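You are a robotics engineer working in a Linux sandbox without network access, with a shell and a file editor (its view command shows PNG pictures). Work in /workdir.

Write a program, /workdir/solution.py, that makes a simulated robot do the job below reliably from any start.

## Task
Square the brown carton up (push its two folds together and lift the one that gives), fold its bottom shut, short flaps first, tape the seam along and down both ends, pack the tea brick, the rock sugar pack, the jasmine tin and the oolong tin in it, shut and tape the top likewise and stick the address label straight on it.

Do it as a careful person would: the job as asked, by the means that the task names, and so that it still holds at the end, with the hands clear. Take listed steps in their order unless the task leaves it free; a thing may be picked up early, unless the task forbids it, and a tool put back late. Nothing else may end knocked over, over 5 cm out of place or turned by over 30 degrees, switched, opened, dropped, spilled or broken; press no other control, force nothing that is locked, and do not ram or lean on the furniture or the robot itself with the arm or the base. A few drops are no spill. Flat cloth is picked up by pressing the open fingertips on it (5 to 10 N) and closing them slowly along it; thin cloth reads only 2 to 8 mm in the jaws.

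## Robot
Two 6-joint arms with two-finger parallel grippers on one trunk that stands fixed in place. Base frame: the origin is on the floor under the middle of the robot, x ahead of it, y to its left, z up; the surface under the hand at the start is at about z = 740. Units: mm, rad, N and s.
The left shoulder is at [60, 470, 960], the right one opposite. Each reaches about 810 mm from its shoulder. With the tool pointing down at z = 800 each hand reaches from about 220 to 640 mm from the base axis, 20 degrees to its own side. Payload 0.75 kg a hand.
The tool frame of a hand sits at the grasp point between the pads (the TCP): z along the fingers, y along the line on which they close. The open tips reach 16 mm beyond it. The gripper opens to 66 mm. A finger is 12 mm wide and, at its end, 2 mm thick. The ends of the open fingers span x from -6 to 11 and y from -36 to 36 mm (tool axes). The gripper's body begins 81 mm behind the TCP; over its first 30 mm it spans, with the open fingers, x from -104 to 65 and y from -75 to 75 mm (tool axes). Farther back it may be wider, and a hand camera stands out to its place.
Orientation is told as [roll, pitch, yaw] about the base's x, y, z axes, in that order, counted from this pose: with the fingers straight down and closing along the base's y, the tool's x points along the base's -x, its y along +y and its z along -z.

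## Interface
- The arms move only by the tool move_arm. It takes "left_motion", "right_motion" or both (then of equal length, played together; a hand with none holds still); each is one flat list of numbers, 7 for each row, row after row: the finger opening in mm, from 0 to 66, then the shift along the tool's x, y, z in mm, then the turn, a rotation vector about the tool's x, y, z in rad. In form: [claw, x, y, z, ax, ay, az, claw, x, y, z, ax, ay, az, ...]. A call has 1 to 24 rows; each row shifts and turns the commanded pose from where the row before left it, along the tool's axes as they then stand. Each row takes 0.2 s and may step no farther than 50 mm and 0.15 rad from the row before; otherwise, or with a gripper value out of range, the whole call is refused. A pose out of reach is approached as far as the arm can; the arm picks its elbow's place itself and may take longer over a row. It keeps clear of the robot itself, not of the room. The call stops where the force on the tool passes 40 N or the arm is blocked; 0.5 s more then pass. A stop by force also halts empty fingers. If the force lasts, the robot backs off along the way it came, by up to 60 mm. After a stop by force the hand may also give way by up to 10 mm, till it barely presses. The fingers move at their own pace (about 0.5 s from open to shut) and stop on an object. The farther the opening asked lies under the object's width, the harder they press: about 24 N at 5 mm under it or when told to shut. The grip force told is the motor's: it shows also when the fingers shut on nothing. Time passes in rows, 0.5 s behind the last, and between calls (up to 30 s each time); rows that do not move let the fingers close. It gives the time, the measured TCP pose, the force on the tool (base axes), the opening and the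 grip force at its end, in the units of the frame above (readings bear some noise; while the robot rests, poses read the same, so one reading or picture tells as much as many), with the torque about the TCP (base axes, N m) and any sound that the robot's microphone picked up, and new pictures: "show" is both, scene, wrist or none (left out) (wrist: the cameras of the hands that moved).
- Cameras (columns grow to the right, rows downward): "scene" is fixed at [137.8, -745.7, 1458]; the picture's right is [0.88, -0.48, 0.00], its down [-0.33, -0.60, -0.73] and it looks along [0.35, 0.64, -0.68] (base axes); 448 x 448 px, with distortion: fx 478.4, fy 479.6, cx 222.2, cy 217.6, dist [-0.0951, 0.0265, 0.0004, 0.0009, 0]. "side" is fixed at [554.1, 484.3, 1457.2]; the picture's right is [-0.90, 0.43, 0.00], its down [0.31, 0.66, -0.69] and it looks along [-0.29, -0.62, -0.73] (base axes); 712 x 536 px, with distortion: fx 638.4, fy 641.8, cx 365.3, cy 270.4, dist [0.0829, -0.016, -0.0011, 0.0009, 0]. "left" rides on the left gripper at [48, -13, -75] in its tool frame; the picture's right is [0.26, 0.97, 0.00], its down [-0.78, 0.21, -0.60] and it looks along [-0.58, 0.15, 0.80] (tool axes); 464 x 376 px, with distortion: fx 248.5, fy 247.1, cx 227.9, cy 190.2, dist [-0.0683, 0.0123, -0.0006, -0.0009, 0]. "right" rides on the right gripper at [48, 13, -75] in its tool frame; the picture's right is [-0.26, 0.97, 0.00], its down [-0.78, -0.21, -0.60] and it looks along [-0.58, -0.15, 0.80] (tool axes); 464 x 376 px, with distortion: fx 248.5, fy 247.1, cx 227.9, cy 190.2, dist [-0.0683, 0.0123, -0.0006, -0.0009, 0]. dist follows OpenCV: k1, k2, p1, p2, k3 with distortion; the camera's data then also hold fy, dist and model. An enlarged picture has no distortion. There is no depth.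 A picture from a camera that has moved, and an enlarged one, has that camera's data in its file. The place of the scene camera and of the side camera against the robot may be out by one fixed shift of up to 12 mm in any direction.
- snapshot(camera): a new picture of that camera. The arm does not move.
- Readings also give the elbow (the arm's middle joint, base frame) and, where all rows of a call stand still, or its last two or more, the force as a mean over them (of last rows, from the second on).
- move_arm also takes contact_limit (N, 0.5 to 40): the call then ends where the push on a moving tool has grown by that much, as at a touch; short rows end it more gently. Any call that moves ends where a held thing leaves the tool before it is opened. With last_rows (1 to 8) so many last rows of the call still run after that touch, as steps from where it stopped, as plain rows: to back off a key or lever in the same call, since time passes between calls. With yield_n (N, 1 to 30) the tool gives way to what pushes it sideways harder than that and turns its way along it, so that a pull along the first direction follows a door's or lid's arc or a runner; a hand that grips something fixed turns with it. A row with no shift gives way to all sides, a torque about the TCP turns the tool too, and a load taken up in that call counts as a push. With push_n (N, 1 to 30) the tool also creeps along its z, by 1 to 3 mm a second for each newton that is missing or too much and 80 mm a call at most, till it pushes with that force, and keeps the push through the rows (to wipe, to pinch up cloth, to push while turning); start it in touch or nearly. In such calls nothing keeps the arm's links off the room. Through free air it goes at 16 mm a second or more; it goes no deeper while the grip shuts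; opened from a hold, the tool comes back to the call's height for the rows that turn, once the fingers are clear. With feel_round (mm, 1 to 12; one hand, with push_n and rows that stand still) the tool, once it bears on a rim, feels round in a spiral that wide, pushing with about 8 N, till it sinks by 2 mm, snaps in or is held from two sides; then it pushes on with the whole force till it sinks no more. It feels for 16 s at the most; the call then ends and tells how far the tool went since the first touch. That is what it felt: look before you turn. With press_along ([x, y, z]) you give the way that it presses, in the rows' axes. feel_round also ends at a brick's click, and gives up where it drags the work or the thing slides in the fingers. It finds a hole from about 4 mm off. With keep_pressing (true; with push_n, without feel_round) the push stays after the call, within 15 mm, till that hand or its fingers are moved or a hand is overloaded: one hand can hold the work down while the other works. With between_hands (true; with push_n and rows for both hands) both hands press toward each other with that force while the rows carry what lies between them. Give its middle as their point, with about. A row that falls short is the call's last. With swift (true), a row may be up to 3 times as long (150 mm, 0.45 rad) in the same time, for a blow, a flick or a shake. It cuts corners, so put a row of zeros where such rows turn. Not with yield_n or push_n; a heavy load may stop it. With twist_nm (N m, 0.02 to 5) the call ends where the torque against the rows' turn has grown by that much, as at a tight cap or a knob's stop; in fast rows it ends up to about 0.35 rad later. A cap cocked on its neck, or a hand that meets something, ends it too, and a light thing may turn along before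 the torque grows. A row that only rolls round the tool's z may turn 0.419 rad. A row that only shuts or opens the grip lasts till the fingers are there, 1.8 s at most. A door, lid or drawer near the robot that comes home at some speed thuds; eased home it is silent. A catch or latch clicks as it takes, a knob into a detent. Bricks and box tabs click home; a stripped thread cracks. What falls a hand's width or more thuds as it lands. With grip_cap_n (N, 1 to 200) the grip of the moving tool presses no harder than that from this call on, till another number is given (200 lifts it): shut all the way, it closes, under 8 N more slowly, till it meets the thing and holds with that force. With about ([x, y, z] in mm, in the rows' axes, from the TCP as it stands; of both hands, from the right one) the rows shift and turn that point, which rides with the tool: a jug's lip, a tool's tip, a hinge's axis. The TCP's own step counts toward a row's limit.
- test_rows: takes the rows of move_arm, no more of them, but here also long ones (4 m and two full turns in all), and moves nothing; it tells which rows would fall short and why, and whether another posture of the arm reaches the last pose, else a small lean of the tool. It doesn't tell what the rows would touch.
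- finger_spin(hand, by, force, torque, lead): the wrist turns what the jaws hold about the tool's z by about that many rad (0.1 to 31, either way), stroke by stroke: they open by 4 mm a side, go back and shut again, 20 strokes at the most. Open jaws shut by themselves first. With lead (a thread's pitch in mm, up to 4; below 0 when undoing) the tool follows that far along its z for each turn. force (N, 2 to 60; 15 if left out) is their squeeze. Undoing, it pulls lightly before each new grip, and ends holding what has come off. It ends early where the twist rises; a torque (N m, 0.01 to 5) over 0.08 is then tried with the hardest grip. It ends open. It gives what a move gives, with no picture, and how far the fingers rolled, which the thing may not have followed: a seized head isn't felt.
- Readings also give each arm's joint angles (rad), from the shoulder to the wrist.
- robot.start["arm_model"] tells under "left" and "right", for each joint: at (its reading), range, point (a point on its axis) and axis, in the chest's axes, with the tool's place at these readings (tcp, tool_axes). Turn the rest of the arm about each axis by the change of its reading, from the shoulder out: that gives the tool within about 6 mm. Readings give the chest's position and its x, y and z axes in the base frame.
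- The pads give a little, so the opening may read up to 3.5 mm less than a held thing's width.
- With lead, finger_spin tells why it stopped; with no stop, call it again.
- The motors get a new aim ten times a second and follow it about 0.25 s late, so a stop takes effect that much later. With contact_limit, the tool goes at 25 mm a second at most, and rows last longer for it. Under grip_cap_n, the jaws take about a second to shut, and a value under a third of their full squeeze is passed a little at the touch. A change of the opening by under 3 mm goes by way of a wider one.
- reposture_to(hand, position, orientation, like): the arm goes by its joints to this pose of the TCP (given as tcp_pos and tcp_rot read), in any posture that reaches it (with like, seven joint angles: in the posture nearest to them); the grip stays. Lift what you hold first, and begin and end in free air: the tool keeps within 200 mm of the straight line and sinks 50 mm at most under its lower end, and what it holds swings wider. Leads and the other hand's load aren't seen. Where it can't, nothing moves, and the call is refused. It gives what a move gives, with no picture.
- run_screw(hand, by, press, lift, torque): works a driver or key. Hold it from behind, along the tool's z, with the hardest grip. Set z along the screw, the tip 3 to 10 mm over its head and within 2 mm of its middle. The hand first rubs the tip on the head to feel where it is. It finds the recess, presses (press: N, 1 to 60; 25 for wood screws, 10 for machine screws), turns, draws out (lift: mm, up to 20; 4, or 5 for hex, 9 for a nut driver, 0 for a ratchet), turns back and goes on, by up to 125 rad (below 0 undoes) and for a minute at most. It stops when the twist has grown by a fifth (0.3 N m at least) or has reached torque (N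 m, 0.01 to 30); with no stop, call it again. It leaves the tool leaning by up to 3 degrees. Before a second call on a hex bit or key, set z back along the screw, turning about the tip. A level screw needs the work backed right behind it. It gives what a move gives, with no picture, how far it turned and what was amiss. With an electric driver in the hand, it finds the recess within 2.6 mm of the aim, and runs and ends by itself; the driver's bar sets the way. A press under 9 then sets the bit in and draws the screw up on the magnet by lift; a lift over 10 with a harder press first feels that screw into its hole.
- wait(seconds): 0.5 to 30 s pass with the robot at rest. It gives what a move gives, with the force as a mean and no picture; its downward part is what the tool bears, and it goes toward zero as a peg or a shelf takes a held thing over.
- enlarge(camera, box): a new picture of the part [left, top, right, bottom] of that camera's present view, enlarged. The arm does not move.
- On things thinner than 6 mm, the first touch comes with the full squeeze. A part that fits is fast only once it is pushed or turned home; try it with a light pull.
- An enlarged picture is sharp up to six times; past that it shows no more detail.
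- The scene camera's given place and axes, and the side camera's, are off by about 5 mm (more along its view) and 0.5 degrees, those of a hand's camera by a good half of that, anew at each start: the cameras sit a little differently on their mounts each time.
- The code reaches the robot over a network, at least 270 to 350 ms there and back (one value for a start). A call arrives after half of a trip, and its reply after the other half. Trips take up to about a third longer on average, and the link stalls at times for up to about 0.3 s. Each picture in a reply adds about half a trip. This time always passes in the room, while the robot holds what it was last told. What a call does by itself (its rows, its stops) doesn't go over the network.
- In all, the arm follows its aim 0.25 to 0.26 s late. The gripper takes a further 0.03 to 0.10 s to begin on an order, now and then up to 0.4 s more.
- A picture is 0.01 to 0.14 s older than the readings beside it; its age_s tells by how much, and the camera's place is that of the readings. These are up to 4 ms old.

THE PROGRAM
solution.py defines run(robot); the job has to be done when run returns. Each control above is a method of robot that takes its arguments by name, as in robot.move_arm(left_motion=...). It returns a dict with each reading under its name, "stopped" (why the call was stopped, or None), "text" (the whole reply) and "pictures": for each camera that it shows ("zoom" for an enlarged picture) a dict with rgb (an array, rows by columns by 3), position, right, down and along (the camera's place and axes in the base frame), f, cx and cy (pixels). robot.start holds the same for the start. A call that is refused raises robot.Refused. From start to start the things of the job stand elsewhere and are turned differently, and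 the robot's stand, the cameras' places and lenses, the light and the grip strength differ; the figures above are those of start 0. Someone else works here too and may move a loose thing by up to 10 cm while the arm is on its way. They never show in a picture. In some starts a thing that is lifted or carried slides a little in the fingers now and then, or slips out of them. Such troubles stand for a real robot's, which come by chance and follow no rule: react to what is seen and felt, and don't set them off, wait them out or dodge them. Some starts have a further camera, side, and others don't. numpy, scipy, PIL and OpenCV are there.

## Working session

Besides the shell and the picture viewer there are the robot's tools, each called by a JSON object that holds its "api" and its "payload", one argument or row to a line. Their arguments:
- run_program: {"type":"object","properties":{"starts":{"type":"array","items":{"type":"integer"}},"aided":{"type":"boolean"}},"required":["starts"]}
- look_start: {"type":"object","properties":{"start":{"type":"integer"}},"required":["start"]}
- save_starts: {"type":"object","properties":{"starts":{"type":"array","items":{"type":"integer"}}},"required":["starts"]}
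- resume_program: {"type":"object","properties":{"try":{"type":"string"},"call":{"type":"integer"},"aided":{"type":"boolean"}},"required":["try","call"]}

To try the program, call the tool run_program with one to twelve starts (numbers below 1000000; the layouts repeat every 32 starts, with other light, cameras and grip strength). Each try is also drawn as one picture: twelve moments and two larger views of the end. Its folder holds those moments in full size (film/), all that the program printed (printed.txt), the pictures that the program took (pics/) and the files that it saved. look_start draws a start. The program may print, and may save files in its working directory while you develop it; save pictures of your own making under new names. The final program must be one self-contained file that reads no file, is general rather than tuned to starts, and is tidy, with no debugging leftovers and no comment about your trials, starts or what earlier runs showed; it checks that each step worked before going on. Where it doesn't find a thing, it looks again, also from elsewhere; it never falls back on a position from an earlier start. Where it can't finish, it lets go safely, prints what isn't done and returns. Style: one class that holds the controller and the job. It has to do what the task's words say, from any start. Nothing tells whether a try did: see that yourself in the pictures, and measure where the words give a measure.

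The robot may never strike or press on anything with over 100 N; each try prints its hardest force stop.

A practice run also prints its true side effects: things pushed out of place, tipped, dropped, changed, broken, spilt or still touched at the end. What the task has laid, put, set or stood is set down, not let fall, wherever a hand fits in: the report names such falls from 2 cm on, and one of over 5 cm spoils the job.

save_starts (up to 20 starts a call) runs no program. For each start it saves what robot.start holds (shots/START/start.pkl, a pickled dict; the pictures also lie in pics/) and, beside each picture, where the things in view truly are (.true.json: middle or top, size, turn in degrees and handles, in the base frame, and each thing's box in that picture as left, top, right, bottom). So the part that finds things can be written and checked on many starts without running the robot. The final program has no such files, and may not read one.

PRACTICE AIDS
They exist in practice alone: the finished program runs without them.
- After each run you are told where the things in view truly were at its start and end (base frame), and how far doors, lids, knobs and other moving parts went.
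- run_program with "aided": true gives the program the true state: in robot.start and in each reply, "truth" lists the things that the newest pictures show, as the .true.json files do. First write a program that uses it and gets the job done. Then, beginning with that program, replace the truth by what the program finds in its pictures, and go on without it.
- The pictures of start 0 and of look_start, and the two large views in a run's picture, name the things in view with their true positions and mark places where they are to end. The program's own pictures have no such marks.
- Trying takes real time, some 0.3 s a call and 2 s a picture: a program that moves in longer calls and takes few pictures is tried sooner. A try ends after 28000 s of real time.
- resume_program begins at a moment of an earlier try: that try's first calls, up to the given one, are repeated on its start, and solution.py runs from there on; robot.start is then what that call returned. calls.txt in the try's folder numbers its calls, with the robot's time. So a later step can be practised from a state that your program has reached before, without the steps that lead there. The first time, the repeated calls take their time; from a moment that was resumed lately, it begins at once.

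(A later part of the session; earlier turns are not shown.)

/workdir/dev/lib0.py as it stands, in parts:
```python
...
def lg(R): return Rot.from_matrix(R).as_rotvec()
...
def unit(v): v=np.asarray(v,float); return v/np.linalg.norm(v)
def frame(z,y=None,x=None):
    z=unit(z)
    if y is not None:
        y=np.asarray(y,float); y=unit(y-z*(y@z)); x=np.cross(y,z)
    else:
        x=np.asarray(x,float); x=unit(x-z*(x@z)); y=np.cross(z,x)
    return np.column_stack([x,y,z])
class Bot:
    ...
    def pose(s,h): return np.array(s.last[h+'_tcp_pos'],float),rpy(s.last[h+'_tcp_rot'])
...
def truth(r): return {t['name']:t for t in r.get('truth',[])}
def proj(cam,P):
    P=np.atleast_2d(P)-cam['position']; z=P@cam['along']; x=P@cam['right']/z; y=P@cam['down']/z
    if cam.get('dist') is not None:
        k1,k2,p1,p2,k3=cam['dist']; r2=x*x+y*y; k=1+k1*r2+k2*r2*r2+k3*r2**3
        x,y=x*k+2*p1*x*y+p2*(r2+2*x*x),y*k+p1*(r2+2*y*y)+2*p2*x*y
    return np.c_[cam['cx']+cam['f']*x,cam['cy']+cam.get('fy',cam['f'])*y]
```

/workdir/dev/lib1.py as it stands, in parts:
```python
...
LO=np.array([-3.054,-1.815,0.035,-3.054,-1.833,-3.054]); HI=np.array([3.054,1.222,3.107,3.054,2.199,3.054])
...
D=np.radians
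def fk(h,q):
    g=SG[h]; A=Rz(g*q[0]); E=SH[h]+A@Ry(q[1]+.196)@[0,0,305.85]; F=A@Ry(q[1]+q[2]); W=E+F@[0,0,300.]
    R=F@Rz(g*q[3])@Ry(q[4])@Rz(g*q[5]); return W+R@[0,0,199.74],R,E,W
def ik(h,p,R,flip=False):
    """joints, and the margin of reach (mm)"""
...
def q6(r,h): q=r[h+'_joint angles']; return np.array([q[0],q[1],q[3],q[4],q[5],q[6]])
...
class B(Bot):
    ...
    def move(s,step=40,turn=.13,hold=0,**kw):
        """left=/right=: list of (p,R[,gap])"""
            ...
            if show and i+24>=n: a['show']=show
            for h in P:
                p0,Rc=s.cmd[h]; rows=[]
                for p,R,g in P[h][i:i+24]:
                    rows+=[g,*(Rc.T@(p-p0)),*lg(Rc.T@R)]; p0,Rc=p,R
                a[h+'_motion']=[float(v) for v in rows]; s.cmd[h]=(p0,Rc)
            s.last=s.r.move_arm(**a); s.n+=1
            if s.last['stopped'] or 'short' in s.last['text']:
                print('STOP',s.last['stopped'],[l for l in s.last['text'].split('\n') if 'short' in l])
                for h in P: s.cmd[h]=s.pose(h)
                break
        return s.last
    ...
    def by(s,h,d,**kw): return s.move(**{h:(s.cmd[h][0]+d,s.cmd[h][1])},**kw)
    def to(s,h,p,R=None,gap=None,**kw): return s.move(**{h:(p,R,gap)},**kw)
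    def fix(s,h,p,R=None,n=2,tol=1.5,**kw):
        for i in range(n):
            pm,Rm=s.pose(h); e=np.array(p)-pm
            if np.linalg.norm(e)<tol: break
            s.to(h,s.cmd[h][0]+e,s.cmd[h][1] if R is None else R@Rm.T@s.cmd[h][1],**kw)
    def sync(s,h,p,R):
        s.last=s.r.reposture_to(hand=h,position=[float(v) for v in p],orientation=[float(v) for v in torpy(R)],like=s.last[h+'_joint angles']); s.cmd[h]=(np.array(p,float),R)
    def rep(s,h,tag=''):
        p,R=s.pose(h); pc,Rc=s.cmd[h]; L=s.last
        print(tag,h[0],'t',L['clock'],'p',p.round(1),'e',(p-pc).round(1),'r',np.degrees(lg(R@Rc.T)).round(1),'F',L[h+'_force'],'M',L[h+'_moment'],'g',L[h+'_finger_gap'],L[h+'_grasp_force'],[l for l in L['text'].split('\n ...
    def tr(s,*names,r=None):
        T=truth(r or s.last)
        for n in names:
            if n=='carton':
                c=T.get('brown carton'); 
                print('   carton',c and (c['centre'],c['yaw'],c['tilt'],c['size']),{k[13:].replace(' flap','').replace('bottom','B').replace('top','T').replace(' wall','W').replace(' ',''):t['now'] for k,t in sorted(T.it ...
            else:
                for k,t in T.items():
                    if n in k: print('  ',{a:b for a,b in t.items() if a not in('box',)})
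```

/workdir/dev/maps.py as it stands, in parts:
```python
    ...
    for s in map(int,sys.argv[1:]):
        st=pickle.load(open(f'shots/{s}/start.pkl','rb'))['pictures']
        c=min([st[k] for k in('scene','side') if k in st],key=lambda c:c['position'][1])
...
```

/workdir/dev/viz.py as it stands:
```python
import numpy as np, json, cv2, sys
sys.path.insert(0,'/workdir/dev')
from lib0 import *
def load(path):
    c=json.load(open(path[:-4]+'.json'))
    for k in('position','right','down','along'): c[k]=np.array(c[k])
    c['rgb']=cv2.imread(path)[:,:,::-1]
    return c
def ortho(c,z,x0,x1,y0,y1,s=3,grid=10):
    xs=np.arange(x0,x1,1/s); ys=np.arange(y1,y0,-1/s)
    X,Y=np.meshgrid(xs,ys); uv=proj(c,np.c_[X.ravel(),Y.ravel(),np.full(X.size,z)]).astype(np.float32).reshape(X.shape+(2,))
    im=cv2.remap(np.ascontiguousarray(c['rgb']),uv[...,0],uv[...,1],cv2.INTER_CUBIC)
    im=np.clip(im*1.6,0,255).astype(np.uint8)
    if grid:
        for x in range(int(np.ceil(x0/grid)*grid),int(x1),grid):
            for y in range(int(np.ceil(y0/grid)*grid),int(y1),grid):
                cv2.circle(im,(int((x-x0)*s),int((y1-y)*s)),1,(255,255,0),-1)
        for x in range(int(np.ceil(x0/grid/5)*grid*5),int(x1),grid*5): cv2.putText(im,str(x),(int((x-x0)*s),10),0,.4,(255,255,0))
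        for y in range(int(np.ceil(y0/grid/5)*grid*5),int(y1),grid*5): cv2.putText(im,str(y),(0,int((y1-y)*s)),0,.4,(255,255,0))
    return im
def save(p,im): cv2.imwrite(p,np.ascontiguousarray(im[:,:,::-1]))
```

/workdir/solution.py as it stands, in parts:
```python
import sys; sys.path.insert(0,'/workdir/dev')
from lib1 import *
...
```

```bash
cd /workdir; head -22 runs/008_start7/printed.txt | cut -c1-200 | sed "s/{'backB.*leftW'/leftW/" | cut -c1-170
```

```text
STOP stopped in row 10 (left hand): the force on the tool changed by as much as was asked; the commanded pose now lies on the row's line, as far along as the tool got []
touch l t 8.3 p [418.4 -63.2 753.2] e [0. 0. 0.] r [0. 0. 0.] F [-1.1, 1.1, 1.2] M [-0.13, 0.0, 0.04] g 65.9 0.0 
STOP stopped in row 10 (right hand): the force on the tool changed by as much as was asked; the commanded pose now lies on the row's line, as far along as the tool got []
touch r t 11.2 p [ 425.5 -444.8  764.2] e [0. 0. 0.] r [0. 0. 0.] F [0.9, 0.8, 1.8] M [-0.07, -0.08, 0.05] g 65.9 0.1 
 l t 13.2 p [422.9 -79.5 758.2] e [4.5 3.7 5. ] r [ 0.1 -0.2  0.3] F [-5.9, 9.3, 2.9] M [-0.07, 0.0, -0.05] g 65.9 0.0 
   carton ([420.0, -195.0, 742.0], -90.0, 0, [220.0, 101.0, 4.0]) leftW: 2.0, 'rightB': -0.0, 'rightT': -0.0, 'rightW': 2.0}
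 r t 15.5 p [ 426.6 -435.1  763.6] e [  1.1 -15.3  -0.6] r [-0.4 -0.1 -1.3] F [0.6, -7.8, 3.0] M [-0.26, 0.14, 0.0] g 65.9 0.2 
   carton ([421.0, -195.0, 742.0], -90.0, 0, [220.0, 101.0, 4.0]) leftW: 2.0, 'rightB': -0.0, 'rightT': -0.0, 'rightW': 2.0}
15 r t 19.7 p [ 428.5 -431.7  763.5] e [  3.  -11.9  -0.7] r [-1.1 -0.4 -2.5] F [0.2, -16.2, 0.1] M [-0.19, 0.04, 0.16] g 66.2 0.1 
 l t 19.7 p [424.9 -76.2 757.6] e [6.5 7.  4.4] r [0.6 0.  0.4] F [-5.3, 13.0, 8.7] M [0.01, 0.29, -0.35] g 65.9 0.0 
   carton ([422.0, -192.0, 742.0], -90.0, 0, [220.0, 101.0, 4.0]) leftW: 2.0, 'rightB': -0.0, 'rightT': -0.0, 'rightW': 2.0}
None []
22 r t 23.0 p [ 431.2 -426.3  763.6] e [ 5.7 -6.5 -0.6] r [-1.5 -0.7 -3.9] F [-0.8, -21.7, -0.4] M [-0.24, 0.06, 0.24] g 66.2 0.4 
 l t 23.0 p [431.3 -70.1 757.5] e [12.9 13.1  4.3] r [1.1 0.1 0.9] F [-4.5, 16.5, 12.0] M [0.07, 0.48, -0.53] g 65.9 0.1 
   carton ([427.0, -186.0, 742.0], -90.0, 0, [220.0, 101.0, 4.0]) leftW: 2.0, 'rightB': -0.0, 'rightT': -0.0, 'rightW': 2.0}
None []
30 r t 25.2 p [ 435.2 -421.1  764.8] e [ 9.7 -1.3  0.6] r [-1.9 -0.9 -4.8] F [1.0, -0.3, 0.0] M [0.01, 0.01, 0.01] g 65.9 0.1 
 l t 25.2 p [437.8 -64.7 758. ] e [19.4 18.5  4.8] r [1.4 0.1 1.3] F [1.0, 0.5, 3.3] M [-0.07, 0.12, -0.07] g 65.9 0.0 
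   carton ([433.0, -181.0, 742.0], -91.0, 0, [220.0, 101.0, 4.0]) leftW: 2.0, 'rightB': -0.0, 'rightT': -0.0, 'rightW': 2.0}
stopped in row 7 (right hand): the arm was blocked (hand on something outside); the commanded pose is now the measured one ['stopped in row 7 (right hand): the arm was bl
30 r t 28.5 p [ 448.  -401.8  764. ] e [22.5 18.  -0.2] r [-3.2 -1.4 -8.1] F [-3.4, -22.5, 3.9] M [0.61, -0.13, 0.57] g 65.9 0.3 
 l t 28.5 p [460.7 -43.4 758.1] e [42.3 39.8  4.9] r [2.7 0.  3.1] F [-0.5, 12.5, 9.5] M [0.07, 0.39, -0.51] g 65.9 0.1 
```

View /workdir/runs/008_start7/pics/009_zoom.png

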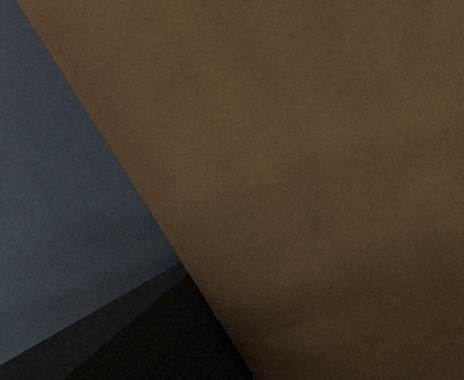

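```bash
cd /workdir
cat > dev/e1.py <<'E'
import sys; sys.path.insert(0,'/workdir/dev')
from lib1 import *
Z=np.array([0,0,1.])
def tcp(tip,R,off=(2.5,0,16)): return np.array(tip,float)-R@np.array(off)
def run(robot):
    b=B(robot)
    sc=robot.start['pictures']['scene']
    P=np.array([420,-430,1020.]); d=unit(P-sc['position'])
    zt=unit(np.cross(d,[1,0,0])); zt=zt if zt[2]<0 else -zt
    for k,(R,g) in enumerate(((frame(zt,x=-d),66),(frame(zt,x=-d),0),(frame(zt,y=-d),0),(frame(zt,y=d),0))[:3]):
        p=P+R@[0,0,60]
        b.to('right',p,R,g,hold=3); b.rep('right'); u,v=proj(sc,P)[0]
        r=robot.enlarge(camera='scene',box=[int(u-110),int(v-110),int(u+110),int(v+110)])
        pickle.dump((r['pictures']['zoom'],b.pose('right')),open(f'/workdir/tmp/fing{k}.pkl','wb'))
    RL=frame([0,-np.sin(D(28)),-np.cos(D(28))],y=[1,0,0])
    b.to('left',tcp([420,-66,850],RL),RL,66); b.to('left',tcp([420,-66,765],RL),RL,66,step=20)
    b.by('left',-Z*40,step=4,contact_limit=4); b.by('left',[0,-10,-8],step=4); b.rep('left')
    for tilt,hz in((0,2),(24,0),(24,3),(24,6),(24,9)):
        RR=frame([0,np.sin(D(tilt)),-np.cos(D(tilt))],y=[1,0,0])
        c=truth(b.last)['brown carton']; yC=c['centre'][1]-270; x=c['centre'][0]
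        b.to('right',tcp([x,yC-22,850],RR),RR,0); b.to('right',tcp([x,yC-22,765],RR),RR,0,step=20)
        b.by('right',-Z*40,step=4,contact_limit=4); p=b.pose('right')[0]
        b.by('right',Z*(hz+4)); b.fix('right',p+Z*hz,tol=.7,n=3); b.rep('right',(tilt,hz))
        b.by('right',[0,50,0],step=6,show='scene'); b.rep('right'); b.rep('left');b.tr('carton')
        b.by('right',[0,0,25],step=2); b.rep('right'); b.tr('carton')
        if truth(b.last)['brown carton back wall']['now']<177: break
        b.by('right',[0,0,-23],step=4); b.by('right',[0,-50,0],step=10); b.by('right',Z*80)
E
cp dev/e1.py solution.py
python3 - <<'E'
import re
s=open('/workdir/dev/lib1.py').read()
s=s.replace("""print('STOP',s.last['stopped'],[l for l in s.last['text'].split('\\n') if 'short' in l])""","""print('STOP',str(s.last['stopped'])[8:70],[l for l in s.last['text'].split('\\n') if 'short' in l] or '')""")
s=s.replace("""print('   carton',c and (c['centre'],c['yaw'],c['tilt'],c['size']),{k[13:].replace(' flap','').replace('bottom','B').replace('top','T').replace(' wall','W').replace(' ',''):t['now'] for k,t in sorted(T.items()) if 'now' in t})""","""print('   carton',c and (c['centre'],c['yaw'],c['tilt']),' '.join(''.join(w[0] for w in k.split()[2:4]).upper()+'=%g'%t['now'] for k,t in sorted(T.items()) if 'now' in t and abs(t['now'])>.5))""")
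open('/workdir/dev/lib1.py','w').write(s)
E
```

```text
(no output)
```

{"api": "run_program", "payload": {
  "starts": [7],
  "aided": true
}}

```text
start 7: the program ran to its end; ended at 127 s after 70 calls; force stops 0; side effects: none; picture: runs/009_start7/film.png
truly, at the start (base frame, mm): brown carton middle [420.0, -190.0, 742.0], turned -90.0 degrees; tea brick middle [449.0, 41.0, 753.0], turned 155.0 degrees; brown carton inside top [375.0, -190.0, 823.0], turned -90.0 degrees; rock sugar pack middle [527.0, 179.0, 758.0], turned -177.0 degrees; jasmine tin middle [410.0, 151.0, 760.0], turned 84.0 degrees; oolong tin middle [618.0, -65.0, 760.0], turned -180.0 degrees; address label middle [583.0, 60.0, 815.0], turned -90.0 degrees; brown carton front bottom flap middle [329.0, -190.0, 742.0], turned to 0.0 degrees (shut 90.0, open 0.0); brown carton left bottom flap middle [333.0, -160.0, 748.0], turned to 0.0 degrees (shut 90.0, open 0.0); brown carton back bottom flap middle [329.0, -350.0, 751.0], turned to 0.0 degrees (shut 90.0, open 0.0); brown carton left wall middle [420.0, -160.0, 748.0], turned to 2.0 degrees (shut 90.0, open 0.0); brown carton back wall middle [420.0, -350.0, 751.0], turned to 178.0 degrees (shut 90.0, open 0.0); brown carton right bottom flap middle [333.0, -380.0, 745.0], turned to -0.0 degrees (shut 90.0, open 0.0); brown carton right wall middle [420.0, -380.0, 745.0], turned to 2.0 degrees (shut 90.0, open 0.0); brown carton left top flap middle [507.0, -160.0, 748.0], turned to 0.0 degrees (shut 90.0, open 0.0); brown carton front top flap middle [511.0, -190.0, 742.0], turned to 0.0 degrees (shut 90.0, open 0.0)
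truly, at the end (base frame, mm): brown carton middle [420.0, -190.0, 742.0], turned -90.0 degrees; tea brick middle [449.0, 41.0, 753.0], turned 155.0 degrees; brown carton inside top [375.0, -190.0, 823.0], turned -90.0 degrees; rock sugar pack middle [527.0, 179.0, 758.0], turned -177.0 degrees; jasmine tin middle [410.0, 151.0, 760.0], turned 84.0 degrees; oolong tin middle [618.0, -65.0, 760.0], turned -180.0 degrees; address label middle [583.0, 60.0, 815.0], turned -90.0 degrees; brown carton left wall middle [420.0, -160.0, 748.0], turned to 2.0 degrees (shut 90.0, open 0.0); brown carton left top flap middle [507.0, -160.0, 748.0], turned to 0.0 degrees (shut 90.0, open 0.0); brown carton left bottom flap middle [333.0, -160.0, 748.0], turned to 0.0 degrees (shut 90.0, open 0.0); brown carton front top flap middle [511.0, -190.0, 742.0], turned to 0.0 degrees (shut 90.0, open 0.0); brown carton front bottom flap middle [329.0, -190.0, 742.0], turned to 0.0 degrees (shut 90.0, open 0.0); brown carton right wall middle [420.0, -380.0, 745.0], turned to 2.0 degrees (shut 90.0, open 0.0); brown carton back wall middle [420.0, -350.0, 751.0], turned to 178.0 degrees (shut 90.0, open 0.0); brown carton right top flap middle [507.0, -380.0, 745.0], turned to -0.0 degrees (shut 90.0, open 0.0); red tape gun middle [449.0, -591.0, 769.0], turned 10.0 degrees
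truly, parts that move: brown carton front bottom flap turns from 90 (shut) to 0 (open) degrees: 0 at the start, 0 to 0 on the way, 0 at the end; brown carton left bottom flap turns from 90 (shut) to 0 (open) degrees: 0 at the start, 0 to 0 on the way, 0 at the end; brown carton back bottom flap turns from 90 (shut) to 0 (open) degrees: 0 at the start, 0 to 0 on the way, 0 at the end; brown carton left wall turns from 90 (shut) to 0 (open) degrees: 2 at the start, 2 to 2 on the way, 2 at the end; brown carton back wall turns from 90 (shut) to 0 (open) degrees: 178 at the start, 178 to 178 on the way, 178 at the end; brown carton right bottom flap turns from 90 (shut) to 0 (open) degrees: -0 at the start, -0 to -0 on the way, -0 at the end; brown carton right wall turns from 90 (shut) to 0 (open) degrees: 2 at the start, 2 to 2 on the way, 2 at the end; brown carton left top flap turns from 90 (shut) to 0 (open) degrees: 0 at the start, 0 to 0 on the way, 0 at the end
1  926.42] [ 0.24  0.05  2.04 -0.51  0.97  3.08] 240
STOP  ['right hand out of reach, approached as far as the arm can: row 1 (row 1: joint 6 at its end (1 is at the shoulder); short by 13.0 mm and 0.122 rad)']
REACH right [ 431.8 -457.7  937.1] [ 0.29  0.06  2.   -0.57  1.05 -3.05] 231
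(24, 6) r t 94.5 p [ 432.2 -456.7  915. ] e [-3.6 -1.5 -1.4] r [-0.2  0.5 -0.4] F [-0.2, -0.6, 0.2] M [0.01, 0.06, -0.02] g 0.0 25.5 
 r t 97.2 p [ 432.2 -407.6  919. ] e [-3.6 -2.4  2.6] r [-0.3  0.   0.1] F [-3.1, -1.9, -0.3] M [-0.07, 0.0, 0.09] g 0.0 25.2 
 l t 97.2 p [420.7 -70.  771.6] e [4.1 0.1 7.1] r [-0.3 -0.4  0.2] F [-0.4, 0.2, 0.2] M [0.01, -0.02, 0.0] g 65.9 0.0 
   carton ([420.0, -190.0, 742.0], -90.0, 0) BW=178 LW=2 RW=2
 r t 100.8 p [ 431.6 -406.2  936.1] e [-4.2 -1.  -5.3] r [-0.7  0.8 -0.4] F [-0.1, -0.2, -2.5] M [-0.04, -0.07, -0.02] g 0.0 25.7 
   carton ([420.0, -190.0, 742.0], -90.0, 0) BW=178 LW=2 RW=2
REACH right [ 435.8 -455.2  958.4] [ 0.29  0.05  1.95 -0.55  1.12 -3.1 ] 218
STOP  ['right hand out of reach, approached as far as the arm can: row 1 (row 1: joint 6 at its end (1 is at the shoulder); short by 8.0 mm and 0.0 rad)']
REACH right [ 429.82 -457.16  938.05] [ 0.25  0.03  2.02 -0.5   1.    3.07] 236
STOP  ['right hand out of reach, approached as far as the arm can: row 1 (row 1: joint 6 at its end (1 is at the shoulder); short by 8.0 mm and 0.122 rad)']
REACH right [ 429.91 -457.07  930.69] [ 0.25  0.04  2.04 -0.51  0.98  3.09] 239
STOP  ['right hand out of reach, approached as far as the arm can: row 1 (row 1: joint 6 at its end (1 is at the shoulder); short by 13.0 mm and 0.122 rad)']
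(24, 9) r t 115.3 p [ 436.3 -448.9  924.3] e [-2.  -0.2  2.6] r [ 0.2 -0.3  0.2] F [1.1, -0.4, 0.8] M [-0.02, 0.08, -0.03] g 0.0 26.1 
 r t 118.0 p [ 435.  -401.   926.3] e [-3.3 -2.3  4.6] r [-0.  -0.5  0.5] F [-3.7, -2.1, -0.4] M [-0.04, -0.01, 0.09] g 0.0 25.8 
 l t 118.0 p [420.3 -69.9 771. ] e [3.7 0.2 6.5] r [-0.3 -0.4  0.2] F [-0.2, 0.4, 0.0] M [0.04, -0.04, 0.03] g 65.9 0.1 
   carton ([420.0, -190.0, 742.0], -90.0, 0) BW=178 LW=2 RW=2
 r t 121.7 p [ 434.5 -400.6  943.6] e [-3.8 -1.9 -3.1] r [-0.4  0.2 -0.2] F [0.3, 0.4, -2.8] M [0.03, -0.07, 0.01] g 0.0 25.7 
   carton ([420.0, -190.0, 742.0], -90.0, 0) BW=178 LW=2 RW=2
REACH right [ 438.3 -448.7  963.7] [ 0.31  0.05  1.92 -0.55  1.14 -3.09] 212
STOP  ['right hand out of reach, approached as far as the arm can: row 1 (row 1: joint 6 at its end (1 is at the shoulder); short by 10.0 mm and 0.0 rad)']
```

```bash
cd /workdir; head -14 runs/009_start7/printed.txt | cut -c1-170; cat > dev/fing.py <<'E'
import sys; sys.path.insert(0,'/workdir/dev')
from viz import *
ims=[]
for k,ax in((0,1),(1,1),(2,0)):
    c,(p,R)=pickle.load(open(f'tmp/fing{k}.pkl','rb')); s=2.5
    A,Zz=np.meshgrid(np.arange(-120,110,1/s),np.arange(-210,40,1/s)); L=np.zeros(A.shape+(3,)); L[...,ax]=A; L[...,2]=Zz
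    uv=proj(c,L.reshape(-1,3)@R.T+p).astype(np.float32).reshape(A.shape+(2,))
    im=cv2.remap(np.ascontiguousarray(c['rgb']),uv[...,0],uv[...,1],cv2.INTER_CUBIC); im=(255*(im/160).clip(0,1)**.6).astype(np.uint8)
    for a in range(-120,110,20):
        for z in range(-200,40,20): cv2.circle(im,(int((a+120)*s),int((z+210)*s)),3 if a==0 and z==0 else 1,(255,255,0),-1)
    ims.append(im)
save('tmp/s.png',np.hstack(ims))
E
python3 dev/fing.py
```

```text
 r t 3.7 p [ 421.6 -466.1  977. ] e [1.6 3.6 2. ] r [ 1.  -0.7 -0.3] F [0.1, 0.6, 1.5] M [0.01, 0.0, -0.09] g 65.9 0.0 
 r t 6.3 p [ 421.2 -466.6  976. ] e [1.2 3.1 1. ] r [ 1.  -0.5 -0.2] F [-1.4, -0.5, 0.4] M [0.05, -0.06, 0.01] g 0.0 25.8 
 r t 10.8 p [ 420.8 -467.5  974.7] e [ 0.8  2.2 -0.3] r [ 0.7 -0.6 -0.4] F [1.8, 0.9, 0.8] M [-0.04, -0.04, -0.09] g 0.0 25.2 
STOP in row 3 (left hand): the force on the tool changed by as much 
 l t 20.2 p [423.7 -68.  775.6] e [ 7.1  2.1 11.1] r [-0.7 -0.6  0.4] F [-5.4, 7.2, 2.1] M [-0.04, -0.01, -0.04] g 65.9 0.0 
REACH right [ 420.   -475.64  931.43] [ 0.24  0.05  2.04 -0.55  1.05 -3.12] 239
STOP  ['right hand out of reach, approached as far as the arm can: row 7 (row 7: joint 6 at its end (1 is at the shoulder); short by 7.0 mm and 0.122 rad)']
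REACH right [ 421.17 -471.81  914.74] [ 0.23  0.07  2.07 -0.52  0.98  3.09] 246
STOP  ['right hand out of reach, approached as far as the arm can: row 1 (row 1: joint 6 at its end (1 is at the shoulder); short by 12.0 mm and 0.105 rad)']
(0, 2) r t 30.8 p [ 421.6 -470.3  896.1] e [-2.9 -2.   1.8] r [-0.1 -0.   0.1] F [-3.0, -0.3, 0.2] M [-0.02, 0.01, -0.07] g 0.0 25.8 
 r t 33.5 p [ 421.4 -421.9  895.7] e [-3.1 -3.6  1.4] r [-0.4  0.1  0.6] F [-3.5, -0.6, 0.2] M [0.0, -0.05, 0.1] g 0.0 25.8 
 l t 33.5 p [423.  -69.2 775. ] e [ 6.4  0.9 10.5] r [-0.7 -0.6  0.3] F [-3.4, 4.1, 1.1] M [-0.04, -0.01, -0.01] g 65.9 0.1 
   carton ([420.0, -190.0, 742.0], -90.0, 0) BW=178 LW=2 RW=2
 r t 37.2 p [ 419.9 -422.6  914.1] e [-4.6 -4.3 -5.2] r [-0.6  0.9  0.1] F [0.9, -0.1, -2.9] M [0.0, -0.08, 0.01] g 0.0 25.6 
```

View /workdir/tmp/s.png

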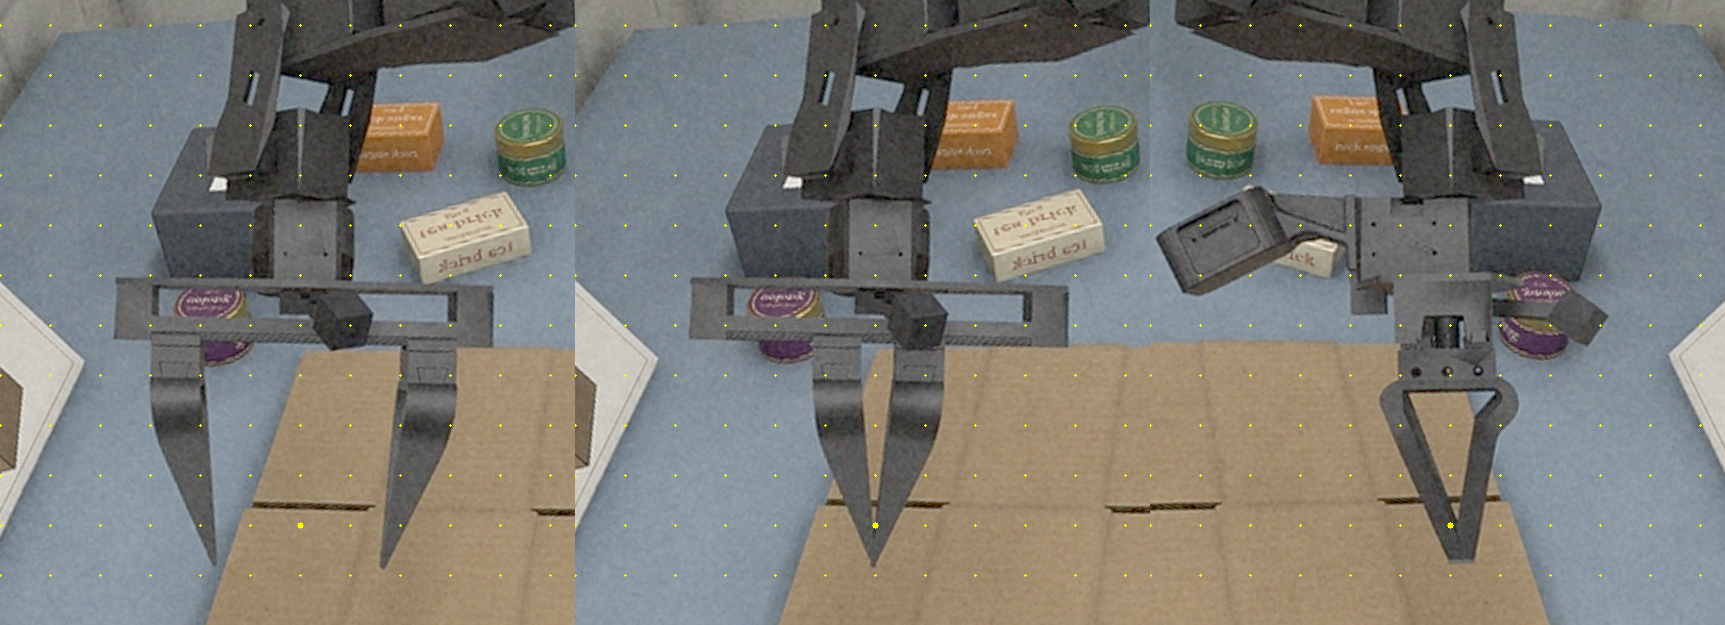

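```bash
cd /workdir
cat >> dev/lib1.py <<'E'
    def q(s,h):
        qm=q6(s.last,h); c=[ik(h,*s.cmd[h],flip=f)[0] for f in(False,True)]
        return min(c,key=lambda q:np.abs(q-qm).sum())
    def jways(s,h,p,R,gap=None,flip=False):
        q0=s.q(h); q1,m=ik(h,p,R,flip)
        if m<3 or (q1<LO).any() or (q1>HI).any(): print('REACH jmove',h,q1,m)
        n=1
        while True:
            W=[fk(h,q0+(q1-q0)*i/n)[:2] for i in range(n+1)]
            if all(np.linalg.norm(a[0]-b[0])<39 and np.linalg.norm(lg(a[1].T@b[1]))<.125 for a,b in zip(W,W[1:])): break
            n+=1
        return [(a,b,gap) for a,b in W[1:]]
    def jmove(s,h,p,R,gap=None,flip=False,**kw): return s.move(**{h:s.jways(h,p,R,gap,flip)},**kw)
Z=np.array([0,0,1.]); X=np.array([1.,0,0]); Y=np.array([0,1.,0])
def tcp(tip,R,off=(2.5,0,16)): return np.array(tip,float)-R@np.array(off)
E
cat > dev/e1.py <<'E'
import sys; sys.path.insert(0,'/workdir/dev')
from lib1 import *
def run(robot):
    b=B(robot)
    RL=frame([0,-np.sin(D(25)),-np.cos(D(25))],y=[-1,0,0])
    b.jmove('left',tcp([420,-66,880],RL),RL,66); b.to('left',tcp([420,-66,730],RL),RL,66,step=15); b.rep('left')
    b.by('left',[0,-10,0],step=4); b.rep('left')
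    for tilt,hz in((0,2),(22,0),(22,3),(22,6),(22,9)):
        RR=frame([0,np.sin(D(tilt)),-np.cos(D(tilt))],y=[1,0,0])
        c=truth(b.last)['brown carton']; yC=c['centre'][1]-270; x=c['centre'][0]
        b.jmove('right',tcp([x,yC-22,850],RR),RR,0); b.to('right',tcp([x,yC-22,732],RR),RR,0,step=15)
        p=b.pose('right')[0]; b.rep('right')
        b.by('right',Z*(hz+8)); b.fix('right',p+Z*hz,tol=.7,n=3); b.rep('right',(tilt,hz))
        b.by('right',[0,55,0],step=6,show='scene'); b.rep('right'); b.rep('left');b.tr('carton')
        b.by('right',[0,0,25],step=2); b.rep('right'); b.tr('carton')
        if truth(b.last)['brown carton back wall']['now']<177: break
        b.by('right',[0,0,-23],step=4); b.by('right',[0,-50,0],step=10); b.by('right',Z*80)
E
cp dev/e1.py solution.py
```

```text
(no output)
```

{"api": "run_program", "payload": {
  "starts": [7],
  "aided": true
}}

```text
start 7: the program ran to its end; ended at 63 s after 30 calls; force stops 0; side effects: parcel is still touched; parcel right is still touched; parcel back is still touched; parcel left is still touched; picture: runs/010_start7/film.png
truly, at the start (base frame, mm): brown carton middle [420.0, -190.0, 742.0], turned -90.0 degrees; tea brick middle [449.0, 41.0, 753.0], turned 155.0 degrees; brown carton inside top [375.0, -190.0, 823.0], turned -90.0 degrees; rock sugar pack middle [527.0, 179.0, 758.0], turned -177.0 degrees; jasmine tin middle [410.0, 151.0, 760.0], turned 84.0 degrees; oolong tin middle [618.0, -65.0, 760.0], turned -180.0 degrees; address label middle [583.0, 60.0, 815.0], turned -90.0 degrees; brown carton front bottom flap middle [329.0, -190.0, 742.0], turned to 0.0 degrees (shut 90.0, open 0.0); brown carton left bottom flap middle [333.0, -160.0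, 748.0], turned to 0.0 degrees (shut 90.0, open 0.0); brown carton back bottom flap middle [329.0, -350.0, 751.0], turned to 0.0 degrees (shut 90.0, open 0.0); brown carton left wall middle [420.0, -160.0, 748.0], turned to 2.0 degrees (shut 90.0, open 0.0); brown carton back wall middle [420.0, -350.0, 751.0], turned to 178.0 degrees (shut 90.0, open 0.0); brown carton right bottom flap middle [333.0, -380.0, 745.0], turned to -0.0 degrees (shut 90.0, open 0.0); brown carton right wall middle [420.0, -380.0, 745.0], turned to 2.0 degrees (shut 90.0, open 0.0); brown carton left top flap middle [507.0, -160.0, 748.0], turned to 0.0 degrees (shut 90.0, open 0.0); brown carton front top flap middle [511.0, -190.0, 742.0], turned to 0.0 degrees (shut 90.0, open 0.0)
truly, at the end (base frame, mm): brown carton middle [414.0, -185.0, 743.0], turned -88.0 degrees; tea brick middle [449.0, 41.0, 753.0], turned 155.0 degrees; brown carton inside top [369.0, -187.0, 825.0], turned -88.0 degrees; rock sugar pack middle [527.0, 179.0, 758.0], turned -177.0 degrees; jasmine tin middle [410.0, 151.0, 760.0], turned 84.0 degrees; oolong tin middle [618.0, -65.0, 760.0], turned -180.0 degrees; address label middle [583.0, 60.0, 815.0], turned -90.0 degrees; brown carton right wall middle [421.0, -374.0, 756.0], turned to 11.0 degrees (shut 90.0, open 0.0); brown carton left wall middle [412.0, -153.0, 762.0], turned to 11.0 degrees (shut 90.0, open 0.0); brown carton left top flap middle [500.0, -149.0, 762.0], turned to 0.0 degrees (shut 90.0, open 0.0); brown carton back wall middle [420.0, -342.0, 776.0], turned to 169.0 degrees (shut 90.0, open 0.0); brown carton right bottom flap middle [334.0, -377.0, 756.0], turned to 0.0 degrees (shut 90.0, open 0.0); red tape gun middle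 [449.0, -591.0, 769.0], turned 10.0 degrees; brown carton right top flap middle [508.0, -370.0, 756.0], turned to -0.0 degrees (shut 90.0, open 0.0); brown carton front top flap middle [505.0, -181.0, 743.0], turned to 0.2 degrees (shut 90.0, open 0.0); brown carton back bottom flap middle [328.0, -345.0, 776.0], turned to 0.0 degrees (shut 90.0, open 0.0)
truly, parts that move: brown carton front bottom flap turns from 90 (shut) to 0 (open) degrees: 0 at the start, 0 to 0 on the way, 0 at the end; brown carton left bottom flap turns from 90 (shut) to 0 (open) degrees: 0 at the start, 0 to 0 on the way, 0 at the end; brown carton back bottom flap turns from 90 (shut) to 0 (open) degrees: 0 at the start, 0 to 0 on the way, 0 at the end; brown carton left wall turns from 90 (shut) to 0 (open) degrees: 2 at the start, 2 to 11 on the way, 11 at the end; brown carton back wall turns from 90 (shut) to 0 (open) degrees: 178 at the start, 169 to 178 on the way, 169 at the end; brown carton right bottom flap turns from 90 (shut) to 0 (open) degrees: -0 at the start, -0 to -0 on the way, 0 at the end; brown carton right wall turns from 90 (shut) to 0 (open) degrees: 2 at the start, 2 to 11 on the way, 11 at the end; brown carton left top flap turns from 90 (shut) to 0 (open) degrees: 0 at the start, 0 to 0 on the way, 0 at the end
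.2  0.2 -0.2] F [-5.7, 8.0, 8.0] M [0.06, 0.25, -0.11] g 65.9 0.0 
 l t 8.4 p [425.3 -66.4 750. ] e [5.3 0.6 6.6] r [-0.2 -0.2  0.3] F [-3.7, 5.9, 4.8] M [-0.08, 0.06, -0.04] g 65.9 0.1 
 r t 14.3 p [ 422.6 -485.8  755.8] e [3.6 4.7 7.8] r [ 0.6 -0.4 -0. ] F [-5.7, -0.8, 16.9] M [0.01, 0.13, 0.0] g 0.0 25.4 
(0, 2) r t 18.7 p [ 422.1 -485.6  758.8] e [-3.4  5.2 -2.6] r [ 0.7  0.8 -0. ] F [-3.0, 0.4, -1.2] M [-0.03, -0.08, -0.02] g 0.0 26.0 
 r t 21.6 p [ 424.  -463.8  759.7] e [ -1.5 -28.   -1.7] r [-0.4  0.6 -2.9] F [-2.3, -15.7, 0.3] M [-0.05, -0.05, 0.05] g 0.0 25.5 
 l t 21.6 p [444.3 -52.  750.3] e [24.3 15.   6.9] r [ 0.4 -0.3  2. ] F [-1.0, 11.2, 11.5] M [-0.12, 0.37, -0.33] g 65.9 0.1 
   carton ([420.0, -182.0, 742.0], -89.0, 0) BW=178 LW=2 RW=2
 r t 25.3 p [ 423.8 -461.6  780.5] e [ -1.7 -25.8  -5.9] r [-0.5  1.1 -2.6] F [0.4, -14.9, -2.7] M [-0.05, -0.01, 0.02] g 0.0 26.0 
   carton ([420.0, -181.0, 748.0], -89.0, 3) BW=178 LW=2 RW=2
 r t 34.7 p [ 414.7 -489.4  757.3] e [ 2.7  3.9 11.4] r [ 1.  -0.7 -0.1] F [-9.6, -1.7, 24.5] M [-0.09, 0.14, -0.02] g 0.0 26.3 
(22, 0) r t 35.8 p [ 414.6 -489.3  757.4] e [2.6 4.  3.5] r [ 1.  -0.5 -0.3] F [-1.7, -1.2, 9.2] M [0.0, -0.03, 0.05] g 0.0 26.2 
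 r t 38.7 p [ 421.1 -471.4  757.3] e [  9.1 -33.1   3.4] r [-0.7 -1.7 -3.7] F [-0.8, -18.9, 7.9] M [-0.12, 0.12, 0.19] g 0.0 26.3 
 l t 38.7 p [432.2 -60.5 750. ] e [12.2  6.5  6.6] r [0.2 0.  0.9] F [-2.7, 9.1, 9.7] M [-0.08, 0.32, -0.14] g 65.9 0.0 
   carton ([416.0, -189.0, 744.0], -87.0, 0) BW=178 LW=2 RW=2
 r t 42.4 p [ 417. -461.  775.] e [  5.  -22.7  -3.9] r [-0.4 -0.6 -3. ] F [2.3, -12.8, -2.7] M [-0.14, -0.12, -0.03] g 0.0 25.9 
   carton ([426.0, -180.0, 748.0], -90.0, 3) BW=178 LW=2 RW=2
 r t 51.2 p [ 414.2 -492.2  756.9] e [ 3.2  5.1 11. ] r [ 1.1 -0.6  0. ] F [-11.3, -1.3, 28.6] M [-0.08, 0.13, -0.05] g 0.0 25.9 
(22, 3) r t 55.6 p [ 410.7 -491.6  758.3] e [-3.9  6.6 -6.6] r [1.1 0.7 0.1] F [-0.8, -0.2, -2.5] M [-0.02, -0.06, 0.02] g 0.0 25.0 
 r t 58.5 p [ 419.1 -468.8  761.1] e [  4.5 -25.6  -3.8] r [-0.5 -0.7 -2.9] F [3.5, -14.9, -1.7] M [-0.13, 0.05, 0.13] g 0.0 25.9 
 l t 58.5 p [440.1 -55.3 750.3] e [20.1 11.7  6.9] r [ 0.2 -0.3  1.5] F [0.5, 9.5, 9.9] M [-0.15, 0.34, -0.34] g 65.9 0.1 
   carton ([413.0, -186.0, 742.0], -88.0, 0) BW=178 LW=2 RW=2
 r t 62.2 p [ 419.3 -464.7  785.5] e [  4.7 -21.5  -4.4] r [-0.4 -0.7 -2.8] F [2.0, -14.0, -2.7] M [-0.17, -0.07, -0.07] g 0.0 25.8 
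   carton ([414.0, -184.0, 743.0], -88.0, 1) BW=169 LW=11 RW=11
```

```bash
cd /workdir
cat >> dev/lib1.py <<'E'
import glob,os,copy
class Proxy:
    def __init__(s,b,robot): s.b=b; s.robot=robot; s.start=robot.start; s.Refused=robot.Refused
    def __getattr__(s,k):
        def f(**a):
            s.b.calls+=1
            s.b.log[s.b.calls-1]=s.b.log.get(s.b.calls-1) or copy.deepcopy((s.b.cmd,s.b.gap))
            r=getattr(s.robot,k)(**a)
            s.b.log[s.b.calls]=copy.deepcopy((s.b.cmd,s.b.gap)); pickle.dump(s.b.log,open('state.pkl','wb'))
            return r
        return f
def start(robot,resume=None):
    b=B(robot); b.calls=0; b.log={}; b.r=Proxy(b,robot)
    if resume:
        f=glob.glob(f'/workdir/runs/{resume[0]:03d}_*/state.pkl'); b.calls=resume[1]
        if f:
            b.log={k:v for k,v in pickle.load(open(f[0],'rb')).items() if k<=resume[1]}; b.cmd,b.gap=copy.deepcopy(b.log[resume[1]])
    return b
E
cat > dev/e1.py <<'E'
import sys; sys.path.insert(0,'/workdir/dev')
from lib1 import *
def run(robot):
    b=start(robot,(10,30))
    RL=frame([0,-np.sin(D(25)),-np.cos(D(25))],y=[-1,0,0]); RR=frame([0,np.sin(D(22)),-np.cos(D(22))],y=[1,0,0])
    b.cmd={'left':(np.array([420,-67,743.4]),RL),'right':(np.array([414.6,-443.2,789.9]),RR)}; b.gap['right']=0
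    yB=-294
    for a,r in((25,150),(40,150),(55,145),(70,140)):
        b.to('right',tcp([416,yB-r*np.cos(D(a))-5,743+r*np.sin(D(a))],RR),step=6,show='scene'); b.rep('right',a); b.tr('carton')
    b.by('right',[0,-15,0],step=5);  b.tr('carton')
    b.by('right',[0,-25,0],step=5);  b.tr('carton')
    b.by('right',[0,-25,0],step=5,show='scene');  b.tr('carton')
    b.last=b.r.wait(seconds=5); b.tr('carton')
    b.last=b.r.wait(seconds=25); b.tr('carton')
E
cp dev/e1.py solution.py; tail -2 runs/010_start7/calls.txt
```

```text
29 58.5 s move_arm
30 62.2 s move_arm
```

{"api": "resume_program", "payload": {
  "try": "010_start7",
  "call": 30,
  "aided": true
}}

```text
start 7: the program ran to its end; ended at 110 s after 9 calls; force stops 0; side effects: none; picture: runs/011_start7/film.png
truly, at the start (base frame, mm): brown carton middle [420.0, -190.0, 742.0], turned -90.0 degrees; tea brick middle [449.0, 41.0, 753.0], turned 155.0 degrees; brown carton inside top [375.0, -190.0, 823.0], turned -90.0 degrees; rock sugar pack middle [527.0, 179.0, 758.0], turned -177.0 degrees; jasmine tin middle [410.0, 151.0, 760.0], turned 84.0 degrees; oolong tin middle [618.0, -65.0, 760.0], turned -180.0 degrees; address label middle [583.0, 60.0, 815.0], turned -90.0 degrees; brown carton front bottom flap middle [329.0, -190.0, 742.0], turned to 0.0 degrees (shut 90.0, open 0.0); brown carton left bottom flap middle [333.0, -160.0, 748.0], turned to 0.0 degrees (shut 90.0, open 0.0); brown carton back bottom flap middle [329.0, -350.0, 751.0], turned to 0.0 degrees (shut 90.0, open 0.0); brown carton left wall middle [420.0, -160.0, 748.0], turned to 2.0 degrees (shut 90.0, open 0.0); brown carton back wall middle [420.0, -350.0, 751.0], turned to 178.0 degrees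 (shut 90.0, open 0.0); brown carton right bottom flap middle [333.0, -380.0, 745.0], turned to -0.0 degrees (shut 90.0, open 0.0); brown carton right wall middle [420.0, -380.0, 745.0], turned to 2.0 degrees (shut 90.0, open 0.0); brown carton left top flap middle [507.0, -160.0, 748.0], turned to 0.0 degrees (shut 90.0, open 0.0); brown carton front top flap middle [511.0, -190.0, 742.0], turned to 0.0 degrees (shut 90.0, open 0.0)
truly, at the end (base frame, mm): brown carton middle [410.0, -196.0, 742.0], turned -88.0 degrees; tea brick middle [449.0, 41.0, 753.0], turned 155.0 degrees; brown carton inside top [365.0, -197.0, 823.0], turned -88.0 degrees; rock sugar pack middle [527.0, 179.0, 758.0], turned -177.0 degrees; jasmine tin middle [410.0, 151.0, 760.0], turned 84.0 degrees; oolong tin middle [618.0, -65.0, 760.0], turned -180.0 degrees; address label middle [583.0, 60.0, 815.0], turned -90.0 degrees; brown carton left wall middle [409.0, -161.0, 771.0], turned to 18.9 degrees (shut 90.0, open 0.0); brown carton left top flap middle [496.0, -158.0, 771.0], turned to 0.7 degrees (shut 90.0, open 0.0); brown carton back wall middle [415.0, -347.0, 797.0], turned to 161.1 degrees (shut 90.0, open 0.0); brown carton right wall middle [416.0, -382.0, 768.0], turned to 18.9 degrees (shut 90.0, open 0.0); brown carton left bottom flap middle [321.0, -164.0, 771.0], turned to 0.0 degrees (shut 90.0, open 0.0); brown carton front top flap middle [501.0, -193.0, 742.0], turned to 0.4 degrees (shut 90.0, open 0.0); brown carton back bottom flap middle [324.0, -350.0, 797.0], turned to 0.0 degrees (shut 90.0, open 0.0); brown carton back top flap middle [506.0, -344.0, 797.0], turned to 0.0 degrees (shut 90.0, open 0.0); brown carton right bottom flap middle [329.0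, -385.0, 768.0], turned to 0.0 degrees (shut 90.0, open 0.0)
truly, parts that move: brown carton front bottom flap turns from 90 (shut) to 0 (open) degrees: 0 at the start, 0 to 0 on the way, 0 at the end; brown carton left bottom flap turns from 90 (shut) to 0 (open) degrees: 0 at the start, 0 to 0 on the way, 0 at the end; brown carton back bottom flap turns from 90 (shut) to 0 (open) degrees: 0 at the start, 0 to 0 on the way, 0 at the end; brown carton left wall turns from 90 (shut) to 0 (open) degrees: 2 at the start, 2 to 66.2 on the way, 18.9 at the end; brown carton back wall turns from 90 (shut) to 0 (open) degrees: 178 at the start, 113.8 to 178 on the way, 161.1 at the end; brown carton right bottom flap turns from 90 (shut) to 0 (open) degrees: -0 at the start, -0 to -0 on the way, 0 at the end; brown carton right wall turns from 90 (shut) to 0 (open) degrees: 2 at the start, 2 to 66.2 on the way, 18.9 at the end; brown carton left top flap turns from 90 (shut) to 0 (open) degrees: 0 at the start, 0 to 1.5 on the way, 0.7 at the end
25 r t 64.6 p [ 415.1 -457.2  813.5] e [ -0.9 -13.9  -6.8] r [ 0.   0.3 -2. ] F [-0.2, -9.0, -2.6] M [-0.12, -0.12, -0.03] g 0.0 25.3 
   carton ([412.0, -185.0, 743.0], -88.0, 1) BW=158.5 LW=21.4 RW=21.4
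40 r t 67.0 p [ 417.  -438.2  849.4] e [  1.  -16.   -3.9] r [-0.1 -0.1 -2.2] F [-0.8, -10.2, 1.2] M [-0.02, -0.09, -0.04] g 0.0 25.8 
   carton ([413.0, -185.0, 743.0], -88.0, 1) BW=143.8 LW=36.2 RW=36.2
55 r t 69.5 p [ 421.9 -412.2  878. ] e [  5.9 -21.7   2.3] r [-0.3 -0.8 -2.8] F [-3.6, -12.6, 9.6] M [0.08, -0.06, -0.01] g 0.0 25.9 
   carton ([414.0, -186.0, 743.0], -88.0, 1) BW=129.5 LW=50.5 RW=50.5
70 r t 72.0 p [ 426.  -376.4  900.8] e [ 10.  -21.2  12.3] r [ 0.2 -1.9 -2.9] F [-7.3, -13.4, 21.8] M [0.1, -0.03, 0.04] g 0.0 25.9 
   carton ([416.0, -186.0, 743.0], -87.0, 1) BW=113.8 LT=1 LW=66.2 RW=66.2
   carton ([416.0, -186.0, 743.0], -87.0, 1) BW=114.5 LT=1.5 LW=65.5 RW=65.5
   carton ([414.0, -186.0, 743.0], -88.0, 1) BW=120.5 LT=1.5 LW=59.5 RW=59.5
   carton ([412.0, -186.0, 750.0], -89.0, 3) BW=134.5 LT=1.5 LW=45.5 RW=45.5
   carton ([411.0, -188.0, 742.0], -89.0, 0) BW=161.1 LT=0.7 LW=18.9 RW=18.9
   carton ([410.0, -196.0, 742.0], -88.0, 0) BW=161.1 LT=0.7 LW=18.9 RW=18.9
```

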